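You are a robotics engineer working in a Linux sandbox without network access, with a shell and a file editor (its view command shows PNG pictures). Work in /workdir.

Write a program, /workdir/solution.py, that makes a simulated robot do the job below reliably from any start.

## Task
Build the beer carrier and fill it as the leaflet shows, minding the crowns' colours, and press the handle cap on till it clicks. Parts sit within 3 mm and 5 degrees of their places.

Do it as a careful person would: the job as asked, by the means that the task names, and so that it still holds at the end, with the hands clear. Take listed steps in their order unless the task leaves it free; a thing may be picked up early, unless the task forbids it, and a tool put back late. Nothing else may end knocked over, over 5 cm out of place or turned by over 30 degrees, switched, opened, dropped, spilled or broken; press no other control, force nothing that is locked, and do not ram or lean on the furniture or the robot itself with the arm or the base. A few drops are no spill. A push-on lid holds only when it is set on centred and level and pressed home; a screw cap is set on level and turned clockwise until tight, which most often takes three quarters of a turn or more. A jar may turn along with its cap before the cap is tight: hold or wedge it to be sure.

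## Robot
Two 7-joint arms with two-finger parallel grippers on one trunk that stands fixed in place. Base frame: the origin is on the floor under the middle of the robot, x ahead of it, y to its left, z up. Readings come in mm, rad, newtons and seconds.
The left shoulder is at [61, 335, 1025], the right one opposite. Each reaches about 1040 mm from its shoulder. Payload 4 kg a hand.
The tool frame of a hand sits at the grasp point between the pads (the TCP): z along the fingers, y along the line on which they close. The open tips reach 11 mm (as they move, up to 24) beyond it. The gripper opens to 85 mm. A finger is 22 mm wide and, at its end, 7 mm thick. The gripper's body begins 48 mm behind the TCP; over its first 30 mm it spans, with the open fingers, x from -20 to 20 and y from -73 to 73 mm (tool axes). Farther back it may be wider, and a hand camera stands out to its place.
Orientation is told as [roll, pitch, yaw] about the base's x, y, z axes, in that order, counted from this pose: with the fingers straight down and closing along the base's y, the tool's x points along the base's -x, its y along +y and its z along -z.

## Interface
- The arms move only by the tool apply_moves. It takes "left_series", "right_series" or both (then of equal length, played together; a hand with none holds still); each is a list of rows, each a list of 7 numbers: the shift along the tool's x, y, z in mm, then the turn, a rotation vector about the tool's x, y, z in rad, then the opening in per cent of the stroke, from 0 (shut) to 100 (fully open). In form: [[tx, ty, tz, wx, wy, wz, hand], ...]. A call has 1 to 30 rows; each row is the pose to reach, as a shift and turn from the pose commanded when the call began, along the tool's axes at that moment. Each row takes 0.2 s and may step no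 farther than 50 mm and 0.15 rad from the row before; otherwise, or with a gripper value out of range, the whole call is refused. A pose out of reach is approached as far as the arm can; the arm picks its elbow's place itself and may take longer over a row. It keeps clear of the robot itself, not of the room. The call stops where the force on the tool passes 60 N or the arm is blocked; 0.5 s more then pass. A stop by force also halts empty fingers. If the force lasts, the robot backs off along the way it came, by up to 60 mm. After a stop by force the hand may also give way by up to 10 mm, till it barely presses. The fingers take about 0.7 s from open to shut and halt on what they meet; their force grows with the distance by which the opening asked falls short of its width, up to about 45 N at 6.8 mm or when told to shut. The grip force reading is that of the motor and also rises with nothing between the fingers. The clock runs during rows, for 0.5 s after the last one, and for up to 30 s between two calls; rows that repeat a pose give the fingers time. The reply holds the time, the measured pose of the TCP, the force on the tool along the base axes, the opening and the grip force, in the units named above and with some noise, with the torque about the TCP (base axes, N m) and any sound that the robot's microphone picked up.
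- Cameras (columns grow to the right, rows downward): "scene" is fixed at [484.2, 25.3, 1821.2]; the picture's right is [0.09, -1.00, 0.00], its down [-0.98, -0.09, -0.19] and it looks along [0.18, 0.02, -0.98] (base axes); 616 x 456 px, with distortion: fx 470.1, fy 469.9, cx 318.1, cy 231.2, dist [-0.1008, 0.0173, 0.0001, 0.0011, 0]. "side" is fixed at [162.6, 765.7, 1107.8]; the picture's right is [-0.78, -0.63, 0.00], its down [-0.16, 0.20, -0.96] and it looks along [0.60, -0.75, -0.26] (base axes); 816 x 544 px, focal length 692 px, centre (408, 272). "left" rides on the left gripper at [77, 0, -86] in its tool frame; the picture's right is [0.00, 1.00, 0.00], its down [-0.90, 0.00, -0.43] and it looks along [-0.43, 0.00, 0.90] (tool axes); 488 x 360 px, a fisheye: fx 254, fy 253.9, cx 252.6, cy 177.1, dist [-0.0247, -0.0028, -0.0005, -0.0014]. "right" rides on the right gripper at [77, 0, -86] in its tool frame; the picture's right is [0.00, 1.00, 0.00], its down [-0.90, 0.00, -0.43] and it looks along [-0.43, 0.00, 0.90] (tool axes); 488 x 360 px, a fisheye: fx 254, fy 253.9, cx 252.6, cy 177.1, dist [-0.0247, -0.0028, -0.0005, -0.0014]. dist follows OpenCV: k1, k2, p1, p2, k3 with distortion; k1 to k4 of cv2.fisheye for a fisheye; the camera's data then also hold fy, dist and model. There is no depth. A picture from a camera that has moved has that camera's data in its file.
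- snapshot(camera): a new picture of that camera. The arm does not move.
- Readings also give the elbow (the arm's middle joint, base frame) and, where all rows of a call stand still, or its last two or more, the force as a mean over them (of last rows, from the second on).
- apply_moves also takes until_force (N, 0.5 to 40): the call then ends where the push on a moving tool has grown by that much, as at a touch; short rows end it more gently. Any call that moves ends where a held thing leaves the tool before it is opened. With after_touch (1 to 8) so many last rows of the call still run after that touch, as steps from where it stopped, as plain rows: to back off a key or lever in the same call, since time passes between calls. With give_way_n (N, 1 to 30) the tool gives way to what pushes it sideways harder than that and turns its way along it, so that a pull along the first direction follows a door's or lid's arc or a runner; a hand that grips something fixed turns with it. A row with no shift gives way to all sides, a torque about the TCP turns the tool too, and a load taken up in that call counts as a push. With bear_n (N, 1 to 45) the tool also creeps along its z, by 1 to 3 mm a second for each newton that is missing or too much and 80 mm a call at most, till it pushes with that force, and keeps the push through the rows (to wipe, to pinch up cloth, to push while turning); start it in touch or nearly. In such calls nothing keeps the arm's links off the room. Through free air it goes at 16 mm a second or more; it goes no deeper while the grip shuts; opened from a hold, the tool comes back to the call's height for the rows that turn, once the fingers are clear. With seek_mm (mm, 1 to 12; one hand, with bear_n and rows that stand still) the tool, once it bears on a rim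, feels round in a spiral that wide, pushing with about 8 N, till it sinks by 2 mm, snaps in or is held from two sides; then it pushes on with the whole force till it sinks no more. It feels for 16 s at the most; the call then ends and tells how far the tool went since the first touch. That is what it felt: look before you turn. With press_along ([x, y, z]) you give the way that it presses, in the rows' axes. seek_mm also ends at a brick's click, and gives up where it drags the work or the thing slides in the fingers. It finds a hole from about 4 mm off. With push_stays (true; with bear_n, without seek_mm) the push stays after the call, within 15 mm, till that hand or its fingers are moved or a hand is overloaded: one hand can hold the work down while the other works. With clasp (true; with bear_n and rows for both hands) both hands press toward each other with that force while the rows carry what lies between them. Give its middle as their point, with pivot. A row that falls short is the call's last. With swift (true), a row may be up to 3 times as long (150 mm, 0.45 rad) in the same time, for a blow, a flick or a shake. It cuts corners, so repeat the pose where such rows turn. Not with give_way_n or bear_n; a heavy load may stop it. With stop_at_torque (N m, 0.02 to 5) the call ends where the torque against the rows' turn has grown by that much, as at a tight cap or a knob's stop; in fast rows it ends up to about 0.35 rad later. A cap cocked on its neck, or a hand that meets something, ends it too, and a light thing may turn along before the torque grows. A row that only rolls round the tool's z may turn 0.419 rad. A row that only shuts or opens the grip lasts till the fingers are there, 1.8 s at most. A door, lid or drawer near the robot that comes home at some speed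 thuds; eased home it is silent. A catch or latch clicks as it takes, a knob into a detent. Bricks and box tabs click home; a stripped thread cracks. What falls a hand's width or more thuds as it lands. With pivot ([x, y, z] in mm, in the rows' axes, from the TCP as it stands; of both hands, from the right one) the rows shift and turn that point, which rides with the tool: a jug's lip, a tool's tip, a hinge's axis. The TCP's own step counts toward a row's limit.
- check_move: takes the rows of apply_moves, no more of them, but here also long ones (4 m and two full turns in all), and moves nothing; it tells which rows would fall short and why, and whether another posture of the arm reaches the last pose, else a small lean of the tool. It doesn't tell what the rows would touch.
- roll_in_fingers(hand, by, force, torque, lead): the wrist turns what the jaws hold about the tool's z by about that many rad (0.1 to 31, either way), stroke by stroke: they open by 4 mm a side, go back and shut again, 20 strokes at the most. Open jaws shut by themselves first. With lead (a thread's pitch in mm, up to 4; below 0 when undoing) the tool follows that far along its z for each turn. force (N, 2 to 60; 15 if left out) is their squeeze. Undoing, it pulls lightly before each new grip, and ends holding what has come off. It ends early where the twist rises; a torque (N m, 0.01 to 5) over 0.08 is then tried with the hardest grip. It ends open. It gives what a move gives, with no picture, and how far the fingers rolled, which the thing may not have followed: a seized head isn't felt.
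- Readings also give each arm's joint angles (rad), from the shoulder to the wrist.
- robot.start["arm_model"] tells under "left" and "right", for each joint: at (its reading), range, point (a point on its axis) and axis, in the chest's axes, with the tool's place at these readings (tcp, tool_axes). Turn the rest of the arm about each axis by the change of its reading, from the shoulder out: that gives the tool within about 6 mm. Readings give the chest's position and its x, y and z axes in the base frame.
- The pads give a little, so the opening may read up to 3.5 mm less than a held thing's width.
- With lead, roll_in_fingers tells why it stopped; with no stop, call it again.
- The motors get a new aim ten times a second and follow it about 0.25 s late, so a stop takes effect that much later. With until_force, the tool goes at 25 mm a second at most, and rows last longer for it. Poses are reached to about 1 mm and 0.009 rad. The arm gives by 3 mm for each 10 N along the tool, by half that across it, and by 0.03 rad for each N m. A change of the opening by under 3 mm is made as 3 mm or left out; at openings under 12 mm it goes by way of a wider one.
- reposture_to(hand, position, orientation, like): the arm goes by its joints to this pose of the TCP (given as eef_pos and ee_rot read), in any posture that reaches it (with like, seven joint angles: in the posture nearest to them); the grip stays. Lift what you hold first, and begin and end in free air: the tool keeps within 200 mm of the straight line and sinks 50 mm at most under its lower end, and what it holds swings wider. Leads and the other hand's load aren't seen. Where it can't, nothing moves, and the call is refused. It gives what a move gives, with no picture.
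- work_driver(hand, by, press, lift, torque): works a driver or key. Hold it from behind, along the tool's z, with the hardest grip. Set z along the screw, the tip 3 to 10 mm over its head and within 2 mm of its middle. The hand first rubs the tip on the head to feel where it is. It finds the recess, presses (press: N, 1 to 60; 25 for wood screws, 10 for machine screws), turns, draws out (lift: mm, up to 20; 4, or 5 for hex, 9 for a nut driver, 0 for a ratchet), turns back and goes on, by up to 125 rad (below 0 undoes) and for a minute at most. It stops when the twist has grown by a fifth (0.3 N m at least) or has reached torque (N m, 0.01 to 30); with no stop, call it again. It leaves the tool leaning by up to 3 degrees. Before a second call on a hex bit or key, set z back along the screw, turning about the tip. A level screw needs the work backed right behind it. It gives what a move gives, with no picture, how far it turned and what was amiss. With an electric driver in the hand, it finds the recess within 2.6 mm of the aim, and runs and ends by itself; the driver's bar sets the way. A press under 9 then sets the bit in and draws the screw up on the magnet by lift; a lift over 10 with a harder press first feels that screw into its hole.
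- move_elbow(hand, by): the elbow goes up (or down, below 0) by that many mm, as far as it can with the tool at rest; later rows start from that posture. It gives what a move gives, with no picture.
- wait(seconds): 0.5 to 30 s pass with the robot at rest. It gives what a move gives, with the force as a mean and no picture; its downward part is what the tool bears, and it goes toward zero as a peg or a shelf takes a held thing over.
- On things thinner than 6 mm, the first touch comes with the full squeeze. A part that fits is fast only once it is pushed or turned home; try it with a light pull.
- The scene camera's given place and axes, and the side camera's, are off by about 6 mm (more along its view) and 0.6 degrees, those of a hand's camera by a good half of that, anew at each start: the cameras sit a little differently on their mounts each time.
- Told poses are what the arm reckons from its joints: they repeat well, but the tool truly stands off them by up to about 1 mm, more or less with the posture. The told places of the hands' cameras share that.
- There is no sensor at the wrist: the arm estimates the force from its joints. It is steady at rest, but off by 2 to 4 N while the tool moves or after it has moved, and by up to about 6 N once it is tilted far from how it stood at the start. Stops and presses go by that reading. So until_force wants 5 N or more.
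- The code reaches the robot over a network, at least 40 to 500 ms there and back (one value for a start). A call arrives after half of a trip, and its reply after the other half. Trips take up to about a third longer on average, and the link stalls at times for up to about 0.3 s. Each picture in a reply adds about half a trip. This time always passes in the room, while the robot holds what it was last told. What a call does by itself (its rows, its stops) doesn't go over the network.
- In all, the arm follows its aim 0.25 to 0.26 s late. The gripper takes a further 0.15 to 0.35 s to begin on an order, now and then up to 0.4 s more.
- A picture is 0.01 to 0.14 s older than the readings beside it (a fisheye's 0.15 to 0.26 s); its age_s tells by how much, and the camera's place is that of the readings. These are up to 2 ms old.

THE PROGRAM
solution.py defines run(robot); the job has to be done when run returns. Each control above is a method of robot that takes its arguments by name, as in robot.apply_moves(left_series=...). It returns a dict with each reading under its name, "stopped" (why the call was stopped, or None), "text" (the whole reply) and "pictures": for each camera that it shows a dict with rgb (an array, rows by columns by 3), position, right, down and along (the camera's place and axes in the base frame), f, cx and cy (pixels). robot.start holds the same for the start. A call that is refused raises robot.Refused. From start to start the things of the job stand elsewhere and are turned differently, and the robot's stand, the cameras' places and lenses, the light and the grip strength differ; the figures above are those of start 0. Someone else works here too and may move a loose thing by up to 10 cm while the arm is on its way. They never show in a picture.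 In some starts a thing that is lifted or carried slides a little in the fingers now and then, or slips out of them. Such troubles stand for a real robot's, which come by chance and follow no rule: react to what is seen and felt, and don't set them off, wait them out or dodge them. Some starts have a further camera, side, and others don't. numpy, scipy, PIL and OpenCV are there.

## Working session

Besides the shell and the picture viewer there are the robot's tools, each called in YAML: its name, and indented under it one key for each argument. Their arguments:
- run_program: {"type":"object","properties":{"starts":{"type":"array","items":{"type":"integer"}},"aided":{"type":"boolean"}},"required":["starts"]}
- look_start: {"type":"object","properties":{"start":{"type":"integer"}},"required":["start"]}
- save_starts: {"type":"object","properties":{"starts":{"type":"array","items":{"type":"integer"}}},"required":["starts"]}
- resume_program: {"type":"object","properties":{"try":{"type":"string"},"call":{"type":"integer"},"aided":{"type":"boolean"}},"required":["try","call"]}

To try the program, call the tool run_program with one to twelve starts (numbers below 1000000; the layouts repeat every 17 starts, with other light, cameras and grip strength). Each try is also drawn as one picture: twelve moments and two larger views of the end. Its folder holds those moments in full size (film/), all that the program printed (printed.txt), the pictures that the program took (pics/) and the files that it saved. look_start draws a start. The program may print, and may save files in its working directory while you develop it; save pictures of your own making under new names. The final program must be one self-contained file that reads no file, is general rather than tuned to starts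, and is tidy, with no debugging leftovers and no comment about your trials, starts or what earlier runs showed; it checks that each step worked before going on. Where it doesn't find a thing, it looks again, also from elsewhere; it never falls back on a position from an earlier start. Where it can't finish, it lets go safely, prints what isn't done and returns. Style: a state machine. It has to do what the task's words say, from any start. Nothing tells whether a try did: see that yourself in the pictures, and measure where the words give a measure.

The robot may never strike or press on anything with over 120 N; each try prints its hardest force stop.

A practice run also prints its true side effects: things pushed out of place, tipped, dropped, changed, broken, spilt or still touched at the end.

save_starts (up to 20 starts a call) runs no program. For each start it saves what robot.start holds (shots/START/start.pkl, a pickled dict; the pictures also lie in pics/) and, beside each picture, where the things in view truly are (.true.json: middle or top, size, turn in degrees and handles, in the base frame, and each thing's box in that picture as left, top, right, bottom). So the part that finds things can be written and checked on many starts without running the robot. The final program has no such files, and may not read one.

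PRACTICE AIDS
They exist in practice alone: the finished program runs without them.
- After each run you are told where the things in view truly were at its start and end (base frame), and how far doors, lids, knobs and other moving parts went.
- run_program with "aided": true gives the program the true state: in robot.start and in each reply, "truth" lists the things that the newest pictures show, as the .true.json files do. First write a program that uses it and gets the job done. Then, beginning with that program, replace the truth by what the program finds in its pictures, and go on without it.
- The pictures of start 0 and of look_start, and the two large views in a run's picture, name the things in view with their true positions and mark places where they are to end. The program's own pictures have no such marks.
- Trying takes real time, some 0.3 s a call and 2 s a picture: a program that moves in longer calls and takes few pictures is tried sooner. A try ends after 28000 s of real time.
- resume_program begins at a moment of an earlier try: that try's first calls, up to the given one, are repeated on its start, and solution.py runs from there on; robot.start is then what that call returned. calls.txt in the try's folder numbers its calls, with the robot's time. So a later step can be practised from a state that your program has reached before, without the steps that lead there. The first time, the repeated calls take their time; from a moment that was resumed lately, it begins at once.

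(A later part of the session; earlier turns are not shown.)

```bash
cd /workdir/dev; cat p7_scene.py p8_plans.py
```

```text
# ----------------------------------------------------------------------------
# The scene: where the things are, as the hand cameras tell
# ----------------------------------------------------------------------------

SURE, PLAIN = 0.55, 0.92
REACHES = (3.0, 7.0, 16.0)

# How a part may have come to rest: on one of its sides, or leaning on something.
RESTING = [np.eye(4), turn("x", 90), turn("x", 180), turn("y", 90)]
LEANING = [turn("x", roll) for roll in (30, 60, 120, 150)] + [
    turn("y", pitch) @ turn("x", roll) for pitch in (-50, -25, 25, 50) for roll in (0, 90)]
LEVELS, ALOFT = (0, TRAY_TOP, FLOOR_TOP), (5, 35, 70, 100)


class Memory:
    """Where some things and views were at a moment."""

    def __init__(self, things, views=()):
        self.things = [(thing, thing.pose, thing.seat) for thing in things]
        self.views = [(view, view.pose) for view in views]

    def restore(self):
        for thing, place, seat in self.things:
            thing.pose, thing.seat = place, seat
        for view, place in self.views:
            view.pose = place


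class Scene:
    """The kit on its rack and mat, and the carrier as it grows on its floor."""

    def __init__(self, rig):
        self.rig = rig
        self.table, self.leaflet = Thing("table", TABLE), Thing("leaflet", LEAFLET, shift(890, 20, TABLE_Z))
        self.floor, self.rack, self.mat = Part(FLOORS), Thing("rack", RACK), Thing("mat", MAT)
        boards = (PANELS, PANELS, RAILS, RAILS, LONG_DIVIDERS, CROSS_DIVIDERS, CROSS_DIVIDERS)
        self.parts = [Part(kind, self.rack, shift(0, y, TRAY_TOP), IN_HOLDER) for kind, y in zip(boards, RACK_ROWS)]
        self.parts += [Part(PEGS, self.mat, shift(PEG_COLUMN, y, TRAY_TOP), IN_HOLDER) for y in PEG_ROWS]
        self.parts += [Part(BOTTLES, self.mat, shift(x, y, TRAY_TOP), STANDING) for x in (20.5, 108.5) for y in (89.3, -0.8, -91)]
        self.parts += [Part(HANDLES, self.mat, upright((-129, 100.3, 29.5), -90), (2, 1, 1, 0.001, 0.005, 0.005)),
                       Part(CAPS, self.mat, shift(-69, -106, TRAY_TOP), STANDING)]
        self.bases = [self.floor, self.rack, self.mat]
        self.things = self.bases + self.parts
        self.calibrated = False
        rig.things = [self.table, Thing("things not yet seen", Solid([block(550, 1250, -600, 640, 700, 1005)]))]

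    @property
    def missing(self):
        return [part for part in self.parts if part.last_seen is not None]

    @property
    def obstacles(self):
        """All that the arms keep clear of; a missing part may stand right under where it was last."""
        ghosts = [Thing(part.name, part.solid, shift(z=TABLE_Z + 8 - part.lowest(part.last_seen)) @ part.last_seen)
                  for part in self.missing]
        return [self.table, self.leaflet] + self.things + ghosts

    def match(self, views, things):
        return agreement(views, things, self.things)[0]

    def settle(self, views, bases, pinned=False):
        """Fit the bases with their riders to the nearest edges in the views, as the first view's arm reckons."""
        plays = [LEAD_PLAY] + [SECOND_PLAY] * len(views) if self.calibrated else [MOUNT_PLAY] * len(views)
        refine(views, list(dict.fromkeys(thing for base in bases for thing in base.family)), self.things,
               {} if pinned else dict(zip(views, plays)), FINE if self.calibrated else COARSE)
        for base in bases:
            base.seat = base.pose if base.anchor is None else inverse(base.anchor.pose) @ base.pose

    def fit(self, views, bases, reaches, trust=1.0):
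        """Fit the first base, line the views up on it, and fit the other bases in them."""
        for view in views:
            view.pose = view.mounted
        self.locate(views, bases[0], reaches, trust)
        for view in views if len(views) > 1 else ():
            self.register(view, views, bases[0])
        for base in bases[1:]:
            self.locate(views, base, reaches, trust, pinned=True)
        self.settle(views, bases)

    def locate(self, views, base, reaches, trust=1.0, pinned=False):
        """Fit the base where it is thought to be, or elsewhere if it fits so much better there as to outweigh the doubt."""
        expected = level(base.pose, shift(z=TABLE_Z)) if base in self.bases else base.pose
        hints, base.hints, outset = base.hints, [], Memory([], views)

        def trial(doubt, place):
            outset.restore()
            base.put(place)
            self.settle(views, [base], pinned)
            return support(views, base.family, self.things) - trust * doubt, Memory(base.family, views)

        trials = [trial(0, expected)]
        if self.match(views, base.family) < PLAIN:
            outset.restore()
            starts = [(expected, reach, min(reach, 13)) for reach in reaches] + [(hint, 4.5, 6) for hint in hints]
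            trials += [trial(*guess) for guess in self.guesses(views, base, starts)]
            max(trials, key=lambda each: each[0])[1].restore()

    def guesses(self, views, base, starts):
        """The likeliest poses with their doubts, sought from starts that are given by pose, reach and doubt."""
        lever = np.clip(0.6 * np.linalg.norm(base.solid.half), 30, 140)
        spans = (base.play >= np.repeat((1.0, 0.02), 3)) / np.repeat((1.0, lever), 3)
        found = []
        for start, reach, doubt in starts:
            base.put(start)
            for place in search(views, base, self.things, reach * spans, 2 if reach > 5 else 1):
                base.put(place)
                found.append((support(views, base.family, self.things) - doubt, doubt, place))
        return [guess[1:] for guess in sorted(found, key=lambda guess: -guess[0])[:3 if base.riders else 6]]

    def register(self, view, views, base):
        """The arms' told poses disagree a little: try shifting a view that does not see the base as the others do."""
        if self.match([view], base.family) < PLAIN:
            outset = Memory(base.family, views)
            trials = [(support(views, base.family, self.things) + 4, outset)]
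            for place in search([view], base, self.things, (6, 6, 5, 0, 0, 0), 2):
                outset.restore()
                if np.linalg.norm((place - base.pose)[:3, 3]) > 1.0:
                    view.pose = base.pose @ inverse(place) @ view.pose
                    self.settle(views, [base])
                    trials.append((support(views, base.family, self.things), Memory(base.family, views)))
            max(trials, key=lambda each: each[0])[1].restore()

    def follow(self, views, *bases, trust=1.0):
        """Bring the bases up to date from the views; raises Lost for one that these don't bear out."""
        before = Memory([thing for base in bases for thing in base.family])
        self.fit(views, bases, REACHES, trust)
        for base in bases:
            if self.match(views, base.family) < SURE:
                before.restore()
                raise Lost(base)

    def confirm(self, view, part, wary):
        """Bring a part up to date, along with its tray; a wary look doubts a tray that fits only fairly."""
        bases = [part.anchor, part] if part.anchor in self.bases else [part]
        before = Memory(bases[0].family)
        part.hints = [part.pose @ shift(x=along) for along in (-40, -32, -24, 24, 32, 40) if part.anchor is self.rack]
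        self.fit([view], bases, REACHES)
        share, count = agreement([view], bases[0].family, self.things)
        if wary and len(bases) > 1 and share < 0.8 and count > 200 or self.match([view], [part]) < SURE:
            before.restore()
            raise Lost(bases[0] if wary and share < 0.8 else part)

    def find(self, view, base, stances, corners):
        """Search a rectangle of the table for a thing with its riders; tells whether it is there."""
        before, results = base.pose, []
        base.rest_on(None, before, LOOSE)
        for place in sweep([view], base, stances, corners, 6, 4):
            base.put(place)
            self.fit([view], [base], (7.0,))
            results.append((self.match([view], base.family), base.pose))
        share, place = max(results, key=lambda result: result[0])
        base.put(place if share > 0.65 else before)
        if share > 0.65:
            self.fit([view], [base], (2.0,))
        return share > 0.65

    def retrieve(self, views, part, corners):
        """Search a rectangle for a part that may lie anyhow; tells whether it is there.

        It is first sought lying flat in all views at once, then in the first view alone at any height or slant."""
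        others = [thing for thing in self.things if thing is not part]
        bare, trials = [unexplained(view, others) for view in views], []
        about_centre = [shift(*part.solid.centre) @ turn(axis, 180) @ shift(*-part.solid.centre) for axis in "xy"]
        for lookouts, tumbles, heights, least in (
                (bare, RESTING, LEVELS, 0.8), (bare[:1], RESTING, ALOFT, 0.8), (bare[:1], LEANING, ALOFT, 0.6)):
            rough = [part.last_seen] + sweep(lookouts, part, self.stances(part.solid, tumbles, heights), corners, 5, 60)
            for place in distinct(part.solid, [polish(bare, part, place) for place in rough], 8):
                for flip in [np.eye(4)] + about_centre:
                    part.set_down(place @ flip, TUMBLED)
                    refine(views, [part], self.things, {}, COARSE)
                    rests = -5 < crowding(others + [self.table], placed(part.solid.skin, [part.pose])) < 8
                    if rests and not abs(self.redness(views, part) - part.redness) > 0.1 + 0.35 * abs(part.redness):
                        trials.append((support(bare, [part], self.things), self.match(views, [part]), part.pose))
            backing, share, place = max(trials, key=lambda trial: trial[0], default=(0, 0, None))
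            if backing > 10 and share > least:
                part.set_down(place, TUMBLED)
                self.settle(views, [part] + self.bases)
                height = part.lowest(part.pose) - TABLE_Z
                part.set_down(shift(z=-height * (height < 3)) @ part.pose)
                part.last_seen = None
                return True
        part.set_down(OUT_OF_SIGHT)
        return False

    @staticmethod
    def stances(solid, tumbles, heights):
        """Poses over the origin at which a tumbled solid may lie, on the table or above it."""
        for tumble in tumbles:
            standing = solid.standing(tumble)
            radius = np.linalg.norm(apply(standing, solid.skin[:, :3])[:, :2], axis=1).max()
            for height, yaw in itertools.product(heights, np.linspace(0, 360, math.ceil(0.9 * radius), endpoint=False)):
                yield upright((0, 0, TABLE_Z + height), yaw) @ standing

    def calibrate(self, views, things):
        """Fit how the cameras sit on the hands along with the things, starting from the views as they lie."""
        refine(views, things, self.things, dict.fromkeys(views, ARM_PLAY), COARSE, [arm.mount for arm in self.rig.arms])

    def adopt(self, views):
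        """Fit the cameras' mounts and all things for good, and expect the things as they are seen."""
        self.calibrated = True
        for tray in (self.rack, self.mat):
            self.locate(views, tray, (10.0,), pinned=True)
        self.calibrate(views, self.things)
        for thing in self.things:
            thing.seat = thing.pose if thing.anchor is None else level(inverse(thing.anchor.pose) @ thing.pose, thing.seat)
        for part in self.parts:
            part.redness = self.redness(views, part) if part.kind in (PEGS, CAPS) else math.nan

    def colours_at(self, view, points, spare=None):
        """The colours at those of the points that nothing hides, unless it is the spare thing."""
        pixels = view.project(points)
        hidden = np.any([thing.blocks(points, view.pose[:3, 3]) for thing in view.hands + self.things if thing is not spare], 0)
        return view.colours(pixels[None])[0][view.shows(pixels) & ~hidden]

    def redness(self, views, part):
        """How much more red than green the part shows, from -1 to 1; not a number if it is hidden."""
        points = (apply(part.pose, part.solid.skin[:, :3]) + part.centre) / 2
        red, green, _ = np.vstack([self.colours_at(view, points, part) for view in views]).T
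        return np.median((red - green) / (red + green + 1)) if len(red) else math.nan

    def crown_colour(self, views, bottle):
        """Read from the top or the skirt of the crown, in the view where glare pales it least."""
        top = np.c_[np.vstack([circle(8, corners=8), circle(3, corners=4)]), np.full(12, 170.5)]
        skirt = np.c_[circle(14.8, corners=24), np.full(24, 166.0)]
        colours = []
        for view, (points, normals) in itertools.product(views, ((top, UP), (skirt, unit(skirt * (1, 1, 0))))):
            points = apply(bottle.pose, points)
            facing = (unit(view.pose[:3, 3] - points) * (normals @ bottle.pose[:3, :3].T)).sum(1) > 0.4
            if facing.any() and len(seen := self.colours_at(view, points[facing])) >= 4:
                colours.append(np.median(seen, 0))
        if not colours:
            return None
        red, green, blue = max(colours, key=lambda colour: colour[0] - colour[2])
        if red - blue < 60:
            return "black"
        return "yellow" if green - blue > 0.45 * (red - blue) else "red"


def level(place, like):
    """The pose at the height and slant of another."""
    return upright((*place[:2, 3], like[2, 3]), heading(place @ inverse(like))) @ pose(rotation=like[:3, :3])
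# ----------------------------------------------------------------------------
# Planning: which arm takes which part, and by which grip
# ----------------------------------------------------------------------------

Plan = collections.namedtuple("Plan", "cost arm part grip step margin")
Pick = collections.namedtuple("Pick", "cost arm part grip posture")
SPARE_SPOTS = ((140, 0), (140, -35), (140, 35), (130, -95), (130, 95))


def first(options):
    """The first of the options as a list, which is empty if there is none."""
    return list(itertools.islice(options, 1))


class Planner:
    """Plans for one step that keep a margin to all things."""

    def __init__(self, scene, step, parts, margin):
        self.scene, self.step, self.parts, self.margin = scene, step, parts, margin
        self.arms, self.picked = scene.rig.arms, {}

    @classmethod
    def best(cls, scene, step, parts):
        """The usual hand and the straight way come first, then the other hand and ways round; tight ways come last."""
        planners = [cls(scene, step, parts, margin) for margin in (2.5, 0.5, -1.0, -4.0)]
        for planner in planners[:3]:
            if plan := planner.straight(step.hands) or step.kind is PEGS and planner.by_the_table():
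                return plan
        for planner in planners:
            if plan := planner.straight(planner.hands) or (
                    planner.by_the_other_hand() if step.kind in FLAT_KINDS else planner.by_the_table()):
                return plan
        raise NoWay(f"there is no way to fit the {step.name}")

    @property
    def hands(self):
        return self.step.hands if self.step.kind in (PEGS, HANDLES, CAPS) else BOTH

    def ways_to(self, arm, part, grips, beside=()):
        """The picks of a part that lies free, or that the other arm holds out in the posture given as beside."""
        return [Pick(grip.cost + cost, arm, part, grip, posture) for grip in grips for cost, _, posture in first(arm.options(
            part.ways(grip, bool(beside)), grip.width + part.kind.slack, [part], self.margin, beside))]

    def picks(self, hands):
        """The ways in which these hands can take one of the parts, or have it already; the best first."""
        for arm in self.arms:
            if arm.name in hands and arm.name not in self.picked:
                self.picked[arm.name] = [pick for part in self.parts for pick in self.picks_of(arm, part)]
        return sorted((pick for name in hands for pick in self.picked[name]), key=lambda pick: pick.cost)

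    def picks_of(self, arm, part):
        if arm.held is part:
            return [Pick(0, arm, part, Grip(0, inverse(part.seat), arm.width), arm.posture)]
        if arm.held and arm.held.kind is not part.kind:
            return []
        if arm.other.held is part:
            return self.ways_to(arm, part, part.kind.grips + part.kind.pinches, [arm.other.posture])
        return self.ways_to(arm, part, part.grips)

    def ways_on(self, pick, step):
        """Cost, index and posture of the best way from a pick to a step's seat, as a list of one or none."""
        return first(pick.arm.options(step.ways(self.scene.floor, inverse(pick.grip.tool)),
                                      pick.grip.width + step.kind.slack, [pick.part], self.margin, near=pick.posture))

    def cheapest(self, hands, step):
        plans = [Plan(pick.cost + cost, pick.arm, pick.part, pick.grip, step, self.margin)
                 for pick in self.picks(hands) for cost, _, _ in self.ways_on(pick, step)]
        return min(plans, key=lambda plan: plan.cost, default=None)

    def straight(self, hands):
        return self.cheapest(hands, self.step)

    def by_the_table(self, stances=(0, 90)):
        """Set the part down behind the carrier, upright or else lying, so that it can be taken as the step needs."""
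        scene, kind = self.scene, self.step.kind
        others = [thing for thing in scene.things + [scene.leaflet] if thing not in self.parts]
        for stance, yaw, (x, y) in itertools.product(stances, (90, 65, 115, 0, -90, 180), SPARE_SPOTS):
            stop = Step(f"{self.step.name}, set on the table", kind, BOTH,
                        upright((x, y, 0), yaw) @ kind.solid.standing(turn("x", stance)), shift(z=35))
            stand_in = Part(kind, None, scene.floor.pose @ stop.seat, astray=stance > 0)
            if crowding(others, placed(kind.solid.skin, [stand_in.pose])) > 12 and (plan := self.cheapest(BOTH, stop)):
                onward = Planner(scene, self.step, [stand_in], self.margin)
                if onward.straight(self.hands) or stance and onward.by_the_table((0,)):
                    return plan
        return None

    def by_the_other_hand(self):
        """Hold the part out above the carrier, so that the other hand can take it as the step needs."""
        floor, kind = self.scene.floor, self.step.kind
        meeting = apply(floor.pose, (40, 0, 275 + np.linalg.norm(kind.solid.half)))
        for grips in (kind.grips, kind.pinches) if self.picks(BOTH) else ():
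            serving = {arm: [grip for grip in grips if self.ways_on(Pick(0, arm, None, grip, None), self.step)] for arm in self.arms}
            for pick, tilt, azimuth, spin in itertools.product(self.picks(BOTH)[:16], (45, 70, 20), (60, 90, 30), (0, 90, -90, 180)):
                place = hand_pose((0, 0, 0), -azimuth * pick.arm.side, tilt) @ turn("z", spin) @ inverse(pick.grip.tool)
                stand_in = Part(kind, None, shift(*meeting - apply(place, kind.solid.centre)) @ place)
                offer, taker = Offer(self.step, inverse(floor.pose) @ stand_in.pose), pick.arm.other
                for cost, _, posture in self.ways_on(pick, offer):
                    if self.ways_to(taker, stand_in, serving[taker], [posture]):
                        return Plan(pick.cost + cost, pick.arm, pick.part, pick.grip, offer, self.margin)
        return None
```

```bash
cd /workdir/dev; cat p4_fitting.py p3_models.py
```

```text
# ----------------------------------------------------------------------------
# Fitting solids to the edges in pictures
# ----------------------------------------------------------------------------

PROFILE_STEP = 0.5
MOUNT_PLAY = (3.0, 3.0, 6.0, 0.006, 0.006, 0.006)
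ARM_PLAY = (1.0, 1.0, 1.0, 0.0015, 0.0015, 0.0015)
LEAD_PLAY = (0.4, 0.4, 0.4, 0.0015, 0.0015, 0.0015)
SECOND_PLAY = (2.0, 2.0, 2.0, 0.003, 0.003, 0.003)
FINE, COARSE = (2.0, 1.2, 0.8), (3.0, 2.0, 1.2, 0.8)


def visible_edges(view, thing, scenery):
    """The thing's edge samples that the view shows, and which of them are on its outline."""
    rows, eye = thing.solid.edges, view.pose[:3, 3]
    sight = unit(apply(inverse(thing.pose), eye) - rows[:, :3])
    faces = np.c_[(sight * rows[:, 6:9]).sum(1), (sight * rows[:, 9:12]).sum(1)] > 0
    outline = faces[:, 0] != faces[:, 1]
    seen = outline | (faces[:, 0] & (rows[:, 12] > 0))
    rows, outline, sight = rows[seen], outline[seen], sight[seen]
    seen = view.shows(view.project(apply(thing.pose, rows[:, :3])))
    lifted = apply(thing.pose, rows[:, :3] + 0.15 * (rows[:, 6:9] + rows[:, 9:12]) + 0.3 * sight)
    for other in [thing] + [t for t in scenery if t is not thing]:
        if seen.any():
            seen[seen] = ~other.blocks(lifted[seen], eye)
    return rows[seen], outline[seen]


class EdgeMatch:
    """The visible edge samples of one thing in one view, with the picture's contrast across them."""

    def __init__(self, view, thing, scenery):
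        self.view, self.thing = view, thing
        rows, outline = visible_edges(view, thing, view.hands + scenery)
        pixels = view.project(apply(thing.pose, rows[:, :3]))
        along = view.project(apply(thing.pose, rows[:, :3] + 0.5 * rows[:, 3:6])) - pixels
        keep = np.linalg.norm(along, axis=1) > 0.06
        along = unit(along)
        normal = np.c_[-along[:, 1], along[:, 0]]
        keep &= ~self.crowded(pixels, along, normal, outline)
        self.local, self.pixels, self.along, self.normal = rows[keep, :3], pixels[keep], along[keep], normal[keep]
        self.outline, self.count = outline[keep], int(keep.sum())

    @staticmethod
    def crowded(pixels, along, normal, outline):
        """Samples so close beside a parallel edge that the two blur into one."""
        across = np.abs(normal @ pixels.T - (normal * pixels).sum(1)[:, None])
        beside = (np.abs(along @ pixels.T - (along * pixels).sum(1)[:, None]) < 4) & (np.abs(along @ along.T) > 0.95)
        differs = outline[None] != outline[:, None]
        return (beside & (across < 2.5) & (across > 0.6) & (differs | (across > 1.2))).any(1)

    def read_profiles(self, reach):
        """Edges are placed in linear light, where blur does not shift them, and rated as they look."""
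        self.steps = np.arange(-reach, reach + 0.01, PROFILE_STEP)
        wide = np.arange(-reach - 1, reach + 1.01, PROFILE_STEP)
        line = self.pixels[:, None] + wide[:, None] * self.normal[:, None]
        light = np.maximum(sum(self.view.light(line + s * self.along[:, None]) for s in (-1.2, 0, 1.2)) / 3, 0)
        colour = 255 * light ** (1 / GAMMA)
        size, look = (np.linalg.norm(c[:, 4:] - c[:, :-4] + c[:, 3:-1] - c[:, 1:-3], axis=-1) / 3
                      for c in (light, colour))
        look = look * np.sqrt(130 / (colour[:, 2:-2].mean(-1) + 30))
        nearby = cv2.dilate(look.astype(np.float32), np.ones((1, 11), np.uint8))[:, 1:-1]
        before, here, after, look = size[:, :-2], size[:, 1:-1], size[:, 2:], look[:, 1:-1]
        peak = (here >= before) & (here > after) & (look > 3.0) & (look > 0.4 * nearby)
        bend = np.minimum(before - 2 * here + after, -1e-9)
        self.places = self.steps[1:-1] + PROFILE_STEP * np.clip((before - after) / (2 * bend), -0.5, 0.5)
        self.strength = peak * look ** 2 / (look ** 2 + 9.0 ** 2)
        return self

    def slopes(self):
        """Normal offsets at the present poses, and their change with the thing's and the camera's pose."""
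        to_camera = inverse(self.view.pose) @ self.thing.pose
        local = apply(to_camera, self.local)
        pixels = self.view.pixels(local)
        moved = self.view.pixels(local[:, None] + 0.05 * np.eye(3))
        by_camera = ((moved - pixels[:, None]) * self.normal[:, None]).sum(-1) / 0.05
        by_thing = by_camera @ to_camera[:3, :3]
        return (((pixels - self.pixels) * self.normal).sum(1),
                np.c_[by_thing, np.cross(self.local, by_thing)],
                -np.c_[by_camera, np.cross(local, by_camera)])

    def nearest(self, offsets, width):
        """For each sample the miss to the likeliest edge near the offset, and that edge's weight."""
        miss = self.places - offsets[:, None]
        weight = self.strength * np.exp(-0.5 * (miss / width) ** 2)
        best = weight.argmax(1)[:, None]
        return np.take_along_axis(miss, best, 1)[:, 0], np.take_along_axis(weight, best, 1)[:, 0]

    def evidence(self, width):
        """How much each place on the profiles looks like an edge, above that profile's average."""
        span = int(3 * width / PROFILE_STEP)
        padded = np.pad(self.strength, ((0, 0), (span + 1, span + 1))).astype(np.float32)
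        spread = np.max([math.exp(-0.5 * ((i - span) * PROFILE_STEP / width) ** 2) * padded[:, i:i + len(self.steps)]
                         for i in range(2 * span + 1)], 0)
        return spread - spread.mean(1, keepdims=True)


def matches_of(views, things, scenery):
    found = [EdgeMatch(view, thing, scenery) for view in views for thing in things]
    return [match for match in found if match.count >= 4]


def search(views, thing, scenery, spans, keep, width=1.3):
    """The likeliest poses of the thing with its riders on a grid; spans are half ranges at its pivot."""
    spans, frame = np.asarray(spans, float), thing.pose @ thing.pivot
    matches = matches_of(views, thing.family, scenery)
    if not matches:
        return []
    speeds = [m.slopes()[1] @ carried_over(inverse(frame) @ m.thing.pose) * spans for m in matches]
    sizes = np.abs(np.vstack(speeds))
    reach = float(np.clip(np.ceil(np.percentile(sizes.sum(1), 90)) + 3, 5, 60))
    counts = np.ceil(np.percentile(sizes, 90, axis=0) / (1.2 * width))
    while np.prod(2 * counts + 1) > 12000:
        counts, width = np.ceil(counts * 0.8 - 0.2), width / 0.8
    axes = [np.linspace(-1, 1, 2 * int(n) + 1) if n else np.zeros(1) for n in counts]
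    grid = np.stack(np.meshgrid(*axes, indexing="ij"), -1).reshape(-1, 6).astype(np.float32)
    score, stride = np.zeros(len(grid), np.float32), math.ceil(len(sizes) / 900)
    for match, speed in zip(matches, speeds):
        table = np.pad(match.read_profiles(reach).evidence(width)[::stride], ((0, 0), (1, 1)))
        index = grid @ (speed[::stride].T / PROFILE_STEP).astype(np.float32) + (reach / PROFILE_STEP + 1.5)
        score += table[np.arange(len(table)), np.clip(index.astype(np.int32), 0, table.shape[1] - 1)].sum(1)
    score -= 0.03 * score.max() * (grid ** 2).sum(1)
    peaks = []
    while len(peaks) < keep and np.isfinite(score).any():
        peaks.append(grid[score.argmax()] * spans)
        score[(np.abs(grid * spans - peaks[-1]) < np.repeat((2.0, 0.025), 3)).all(1)] = -np.inf
    return [frame @ nudge(peak) @ inverse(thing.pivot) for peak in peaks]


def directions(along):
    """Which of the eight directions of a view's ridges the vectors have."""
    return np.round(np.arctan2(along[:, 1], along[:, 0]) * 8 / np.pi).astype(int) % 8


def unexplained(view, things):
    """The view without the ridges that the things account for."""
    known = np.zeros(view.ridges.shape, np.uint8)
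    for match in matches_of([view], things, things):
        columns, rows = np.round(match.pixels).astype(int).T
        known[directions(match.along), rows, columns] = 1
    known = np.array([cv2.dilate(known[i - 1] | known[i] | known[i - 7], np.ones((5, 5))) for i in range(8)])
    rest = copy.copy(view)
    rest.ridges = np.where(known, np.minimum(view.ridges, 0), view.ridges)
    return rest


def outline_scores(view, things, shifts, turns=np.eye(3)[None]):
    """How well the things' outlines lie on ridges of the view, for each shift and turn about the first thing's centre."""
    points, ahead = [np.zeros((0, 3))], [np.zeros((0, 3))]
    for thing in things:
        rows, outline = visible_edges(view, thing, things)
        points.append(apply(thing.pose, rows[outline, :3]))
        ahead.append(apply(thing.pose, rows[outline, :3] + rows[outline, 3:6]))
    points, ahead, centre = np.vstack(points), np.vstack(ahead), things[0].centre
    stride = max(1, math.ceil(len(points) / 130))
    points, ahead = points[::stride], ahead[::stride]
    bins = directions(view.project(ahead) - view.project(points))
    pixels = view.project((points - centre) @ turns.transpose(0, 2, 1) + (centre + shifts[:, None]))
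    inside = view.shows(pixels)
    columns, rows = np.moveaxis(np.round(pixels).astype(int) * inside[..., None], -1, 0)
    return stride * (view.ridges[bins, rows, columns] * inside).sum(1)


def distinct(solid, peaks, keep):
    """Of the poses in peaks (pairs of score and pose), the best ones that give the solid's box different places."""
    places = np.array([place for _, place in sorted(peaks, key=lambda peak: -peak[0])])
    axes = places[:, :3, :3]
    boxes = np.c_[axes @ solid.centre + places[:, :3, 3], (axes * solid.half @ axes.transpose(0, 2, 1)).reshape(-1, 9)]
    chosen = []
    while len(places) and len(chosen) < keep:
        chosen.append(places[0])
        others = np.abs(boxes - boxes[0]).max(1) > min(11, solid.half.max() / 3)
        places, boxes = places[others], boxes[others]
    return chosen


def sweep(views, thing, stances, corners, step, keep):
    """The likeliest poses of a thing and its riders: each stance is tried all over a level rectangle."""
    peaks = []
    low, high = np.array(corners, float)
    tiles = np.maximum(np.round((high - low) / 130), 1)
    size = (high - low) / tiles
    shifts = np.stack(np.meshgrid(*[np.arange(-s / 2, s / 2, step) for s in size], [0.0]), -1).reshape(-1, 3)
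    for tile, stance in itertools.product(itertools.product(*[range(int(n)) for n in tiles]), stances):
        thing.move_to(shift(*(low + (np.array(tile) + 0.5) * size)) @ stance)
        score = sum(outline_scores(view, thing.family, shifts) for view in views)
        for _ in range(2):
            best = score.argmax()
            peaks.append((score[best], shift(*shifts[best]) @ thing.pose))
            score[np.linalg.norm(shifts - shifts[best], axis=1) < 15] = -np.inf
    return distinct(thing.solid, peaks, keep)


def polish(views, thing, place, count=1500):
    """Score and pose where the outline suits all views best, near a pose that only the first view gave."""
    chance, yaw = np.random.default_rng(0), 4 / thing.solid.half.max()
    for scale in (1.0, 0.6, 0.35, 0.2):
        thing.move_to(place)
        centre, spread = thing.centre, scale * (np.arange(count) > 0)[:, None]
        depths = chance.normal(0, 15, (count, 1)) * unit(centre - views[0].pose[:3, 3])
        shifts = spread * (chance.normal(0, 3, (count, 3)) + depths)
        turns = Rotation.from_rotvec(spread * chance.normal(0, (0.16, 0.16, yaw), (count, 3))).as_matrix()
        scores = sum(outline_scores(view, [thing], shifts, turns) for view in views)
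        best = scores.argmax()
        place = pose(centre + shifts[best], turns[best]) @ shift(*-centre) @ place
    return scores[best], place


class Mount:
    """How a camera sits on its hand, as a change to its told pose."""

    def __init__(self, view, tool):
        self.roots = {side: inverse(view.told) @ tool @ shift(11.0, 47.0 * side, -26.9) for side in (1, -1)}
        self.sightings = []
        self.read_fingers(view)

    def read_fingers(self, view):
        """Start afresh from the light strips on the open fingers; sightings that no mount explains are left out."""
        sighting = [self.strip_root(view, root, side) for side, root in self.roots.items()]
        if self.explain(sighting) < 18:
            self.sightings.append(sighting)
        self.explain(np.median(self.sightings, 0) if self.sightings else [])

    def explain(self, sighting):
        """Set up and solve the linear equations that a sighting gives for the change; tells how unlikely that is."""
        slopes, misses = [np.diag(1 / np.array(MOUNT_PLAY))], [np.zeros(6)]
        for root, sight in zip(self.roots.values(), map(unit, sighting)):
            across = (np.eye(3) - np.outer(sight, sight)) / 0.1
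            slopes.append(across @ np.c_[np.eye(3), np.cross(np.eye(3), root[:3, 3]).T])
            misses.append(across @ root[:3, 3])
        self.slopes, self.misses = np.vstack(slopes), np.hstack(misses)
        change = np.linalg.lstsq(self.slopes, self.misses, rcond=None)[0]
        self.pose = nudge(change)
        return np.sum((self.slopes @ change - self.misses) ** 2)

    @staticmethod
    def strip_root(view, frame, side):
        """Where a strip seems to begin, in the camera's axes; it should do so at the frame and run along its z."""
        y, z = np.meshgrid(np.arange(-210, 210) / 10, np.arange(-260, 420) / 10)
        points = apply(frame, np.stack([0 * y, side * y, z], -1))
        light = np.maximum(view.light(view.pixels(points)).mean(-1), 0) + 0.002

        def patch(width, length, aside, ahead):
            return np.roll(cv2.blur(light, (width, length)), (-ahead, -aside), (0, 1))

        def rise(profile):
            return np.gradient(cv2.GaussianBlur(profile[None], (0, 0), 3)[0])

        borders = np.maximum(patch(8, 150, 34, 90), patch(8, 150, -34, 90))
        contrast = np.minimum(patch(30, 150, 0, 90) / borders, patch(14, 20, 10, 20) / patch(14, 20, 10, -20))
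        row, column = np.unravel_index((contrast * (np.abs(y) < 17) * (np.abs(z) < 22)).argmax(), y.shape)
        across = rise(light[row + 20:row + 170].mean(0))
        column += (across[column - 36:column].argmax() + across[column:column + 36].argmin() - 36) // 2
        along = rise(light[:, column + 4:column + 18].mean(1))
        return points[row - 25 + along[row - 25:row + 25].argmax(), column].copy()


def refine(views, things, scenery, plays, widths, mounts=()):
    """Least-squares fit to the edges, sought within ever smaller widths (pixels).

    Fitted are the things, each within its play, the views that have a play, and the given mounts."""
    slots = {key: 6 * i + np.arange(6) for i, key in enumerate([*things, *plays, *mounts])}
    slack = {view: offset(view.mounted, view.pose) for view in plays}

    def observe(slopes, miss, weight):
        slopes = {key: slope for key, slope in slopes.items() if key in slots}
        index = np.concatenate([slots[key] for key in slopes])
        matrix = np.hstack(list(slopes.values()))
        normal[np.ix_(index, index)] += (matrix.T * weight) @ matrix
        right[index] += (matrix.T * weight) @ miss

    for width in widths:
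        matches = [match.read_profiles(math.ceil(2 * width + 2)) for match in matches_of(views, things, scenery)]
        for _ in range(3):
            normal, right = np.zeros((6 * len(slots),) * 2), np.zeros(6 * len(slots))
            for thing in things:
                observe({thing: carried_over(thing.pivot), thing.anchor: -carried_over(thing.seat @ thing.pivot)},
                        offset(thing.pose @ thing.pivot, thing.expected @ thing.pivot), 1 / np.maximum(thing.play, 1e-4) ** 2)
            for view, play in plays.items():
                observe({view: np.eye(6)}, -slack[view], 1 / np.square(play))
            for mount in mounts:
                observe({mount: mount.slopes}, mount.misses - mount.slopes @ offset(np.eye(4), mount.pose), 1.0)
            for match in matches:
                offsets, by_thing, by_camera = match.slopes()
                observe({match.thing: by_thing, match.view: by_camera, match.view.mount: by_camera}, *match.nearest(offsets, width))
            step = np.linalg.solve(normal, right)
            for thing in things:
                thing.pose = thing.pose @ nudge(step[slots[thing]])
            for mount in mounts:
                mount.pose = mount.pose @ nudge(step[slots[mount]])
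            for view in plays:
                slack[view] += step[slots[view]]
                view.pose = view.mounted @ nudge(slack[view])


def agreement(views, things, scenery):
    """The share of the things' visible outline that lies on edges in the pictures, and its length."""
    weights = [m.read_profiles(4).nearest(np.zeros(m.count), 0.9)[1][m.outline] for m in matches_of(views, things, scenery)]
    weights = np.concatenate(weights + [np.zeros(0)])
    return (float(np.mean(weights > 0.25)) if len(weights) else 0.0), len(weights)


def support(views, things, scenery):
    """How many of the things' edge samples lie on edges in the pictures, less a share of those that don't."""
    return sum(m.read_profiles(4).nearest(np.zeros(m.count), 0.7)[1].sum() - 0.4 * m.count
               for m in matches_of(views, things, scenery))
# ----------------------------------------------------------------------------
# The kit's parts and the gripper
# ----------------------------------------------------------------------------

TABLE_Z, TABLE_FRONT = 740.0, 505.0
PANEL_Y, RAIL_X, CROSS_Y, BOARD_Z, HANDLE_Z = 101.2, 67.1, 33.1, 40.0, 222.0
TENON_X, PEG_Y, FLOOR_TOP = 36.0, 112.5, 24.0
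TRAY_TOP = 8.7
LOOSE = (20, 20, 0.7, 0.001, 0.001, 0.2)
RACK_ROWS = (119.4, 77.3, 35.3, -3.7, -42.8, -81.8, -120.7)
PEG_ROWS, PEG_COLUMN = (105.3, 53.0, 0.8, -51.5), -68.3


def floor_solid():
    """The floor in the carrier's frame: x away from the robot, y to its left."""
    quarter = [(63, 96.5), (51, 96.5), (51, 128), (49, 132), (23, 132), (21, 128), (21, 96.5)]
    half = [(x, -y) for x, y in reversed(quarter)] + quarter
    holes = [rectangle(x - 6.6, x + 6.6, y - 6.5, y + 6.5) for x in (TENON_X, -TENON_X) for y in (PEG_Y, -PEG_Y)]
    return Solid([Prism(mirrored(half), 15, FLOOR_TOP, holes=holes), block(-50, 50, -85, 85, 0, 15)],
                 crisp=lambda x, y, z: (np.abs(y) < 128) & (z > 14.5))


def panel_solid():
    crown = [(25 * math.cos(a), HANDLE_Z + 25 * math.sin(a)) for a in np.radians(np.linspace(12.5, 90, 8))[:-1]]
    slot = [(RAIL_X + 3.5, 100), (RAIL_X + 3.5, 70), (RAIL_X - 3.5, 70), (RAIL_X - 3.5, 100)]
    half = [(85, 0), (85, 100)] + slot + [(52, 100)] + crown + [(0, HANDLE_Z + 25)]
    holes = [rectangle(x - 15.5, x + 15.5, 14.5, 24.5) for x in (TENON_X, -TENON_X)]
    return Solid([Prism(mirrored(half), -4.5, 4.5, ALONG_Y, holes + [circle(9.5, 0, HANDLE_Z)])])


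def board_solid(length, from_below, from_above, gap_below=7.2):
    border = [(-length / 2, 0)]
    for x in from_below:
        border += [(x - gap_below / 2, 0), (x - gap_below / 2, 30), (x + gap_below / 2, 30), (x + gap_below / 2, 0)]
    border += [(length / 2, 0), (length / 2, 60)]
    for x in reversed(from_above):
        border += [(x + 4.1, 60), (x + 3.6, 30), (x - 3.6, 30), (x - 4.1, 60)]
    return Solid([Prism(border + [(-length / 2, 60)], -3, 3, ALONG_Y)])


def tray_solid(length, holders):
    """A base with pairs of holder strips, each given by middle, length, half gap and height."""
    strips = [block(x - long / 2, x + long / 2, y + side * gap, y + side * (gap + 5.5), 8, 8 + height)
              for x, y, long, gap, height in holders for side in (1, -1)]
    return Solid([block(-length / 2, length / 2, -135, 135, 0, 8)] + strips, 6.0, crisp=lambda x, y, z: (z > 7) & (z < 9) & (
        np.maximum(np.abs(x) / length * 2, np.abs(y) / 135) > 0.99))


def linkage(gap):
    """How far the fingertips have come forward at an opening, and where the outer knuckle is (y, z)."""
    across = 37 - (85.4 - gap) / 2
    ahead = math.sqrt(57.5 ** 2 - across ** 2) - 44
    swing = math.atan2(44 + ahead, across) - math.atan2(44, 37) - 0.117
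    return ahead, np.array([30.6 + 31.7 * math.cos(swing), -83.5 + 31.7 * math.sin(swing)])


@functools.lru_cache(maxsize=None)
def gripper_solid(gap, pad=2.5):
    """What the hand hides from a camera, in tool axes, at an opening and grown by pad."""
    (z, knuckle), y = linkage(gap), gap / 2
    tip = rectangle(y - pad, y + 7.5 + pad, z - 27, z + 11 + pad)
    link = [(y - pad, z - 26 + pad), (y + 14 + pad, z - 23 + pad), (y + 31 + pad, z - 36 + pad),
            (knuckle[0] + 8 + pad, knuckle[1]), (knuckle[0], -92), (4, -92), (6 - pad, -72), (y - pad, z - 37)]
    prisms = [block(-20 - pad, 20 + pad, -38, 38, -100, -63 + pad), block(-60, -30, -25, 25, -128, -78),
              Prism(circle(40, corners=12), -150, -98), Prism(circle(48, corners=12), -350, -150)]
    for side in (1, -1):
        prisms.append(Prism([(side * u, v) for u, v in tip], -11 - pad, 11 + pad, ALONG_X))
        prisms.append(Prism([(side * u, v) for u, v in link], -19.5 - pad, 19.5 + pad, ALONG_X))
    return Solid(prisms)


@functools.lru_cache(maxsize=None)
def gripper_balls(gap):
    """Balls (centre and radius, tool axes) that cover the hand and the wrist at an opening."""
    (z, knuckle), y = linkage(gap), gap / 2
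    finger = [(x, y + 3.7, z + 7.3 - 7.5 * i, 3.9) for x in (-7.5, 0, 7.5) for i in range(5)]
    finger += [(x, y + u, z - v, 6) for x in (-8, 0, 8) for u, v in ((7, 31), (16, 35), (25, 40))]
    for share in (0.25, 0.5, 0.75, 1.0):
        u, v = np.array([y + 25, z - 40]) * (1 - share) + knuckle * share
        finger += [(x, u, v, 7.5) for x in (-12, 0, 12)]
    finger += [(x, y + 7 + (6 - y) * share, z - 33 - (44 + z) * share, 7) for x in (-13, 13) for share in (0.15, 0.4, 0.65)]
    half = finger + [(0, 22, -83, 21), (0, 42, -85, 16), (-46, 11, -92, 16), (-46, 11, -114, 16),
                     (64, 26, -154, 25)]
    middle = [(0, 0, -82, 21), (0, 0, -130, 42), (80, 0, -99, 22), (52, 0, -116, 12), (60, 0, -154, 26)]
    middle += [(0, 0, -165 - 30 * i, 48) for i in range(5)]
    return np.array(half + [(x, -u, v, r) for x, u, v, r in half] + middle, float)


FINGER_HULL = np.array([(0, y, z, 26) for y in (-48, -16, 16, 48) for z in (-50, -25, 0)], float)
FLOOR = floor_solid()
PANEL = panel_solid()
RAIL = board_solid(244, (-PANEL_Y, PANEL_Y), (-CROSS_Y, CROSS_Y), 10.2)
CROSS_DIVIDER = board_solid(164, (-RAIL_X, RAIL_X), (0,))
LONG_DIVIDER = board_solid(191, (-CROSS_Y, CROSS_Y), ())
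PEG = Solid([Prism(mirrored([(6, 0), (6, 19), (11, 19), (11, 47)]), -6, 6, ALONG_Y)], crisp=lambda x, y, z: z > 2)
BOTTLE = Solid([Turned([(0, 0), (27.4, 0), (27.4, 104), (20.3, 122), (12.7, 141), (12.7, 162), (14.5, 162),
                        (14.1, 170), (0, 170)])], 8.0)
HANDLE = Solid([Turned([(0, -22), (11, -22), (15, -18), (15, 0), (9, 0), (9, 225.5), (6.5, 229), (0, 229)], ALONG_X)])
CAP = Solid([Turned([(0, 18), (9.5, 18), (10.2, 0), (15, 0), (15, 18.7), (11.4, 22.3), (0, 22.3)])])
RACK = tray_solid(300, [(0, y, long, gap, 14) for y, long, gap in
                        zip(RACK_ROWS, (126, 126, 135, 135, 115, 100, 100), (4.8, 4.8, 3.3, 3.3, 3.3, 3.3, 3.3))])
MAT = tray_solid(310, [(PEG_COLUMN, y, 26, 6.9, 16) for y in PEG_ROWS])
TABLE = Solid([block(330, 1280, -590, 660, 690, TABLE_Z), block(-200, 1000, -1200, -590, 0, 930)])
LEAFLET = Solid([Prism([(0, 0), (180, 0), (135, 275)], -260, 260, ALONG_Y)])
```

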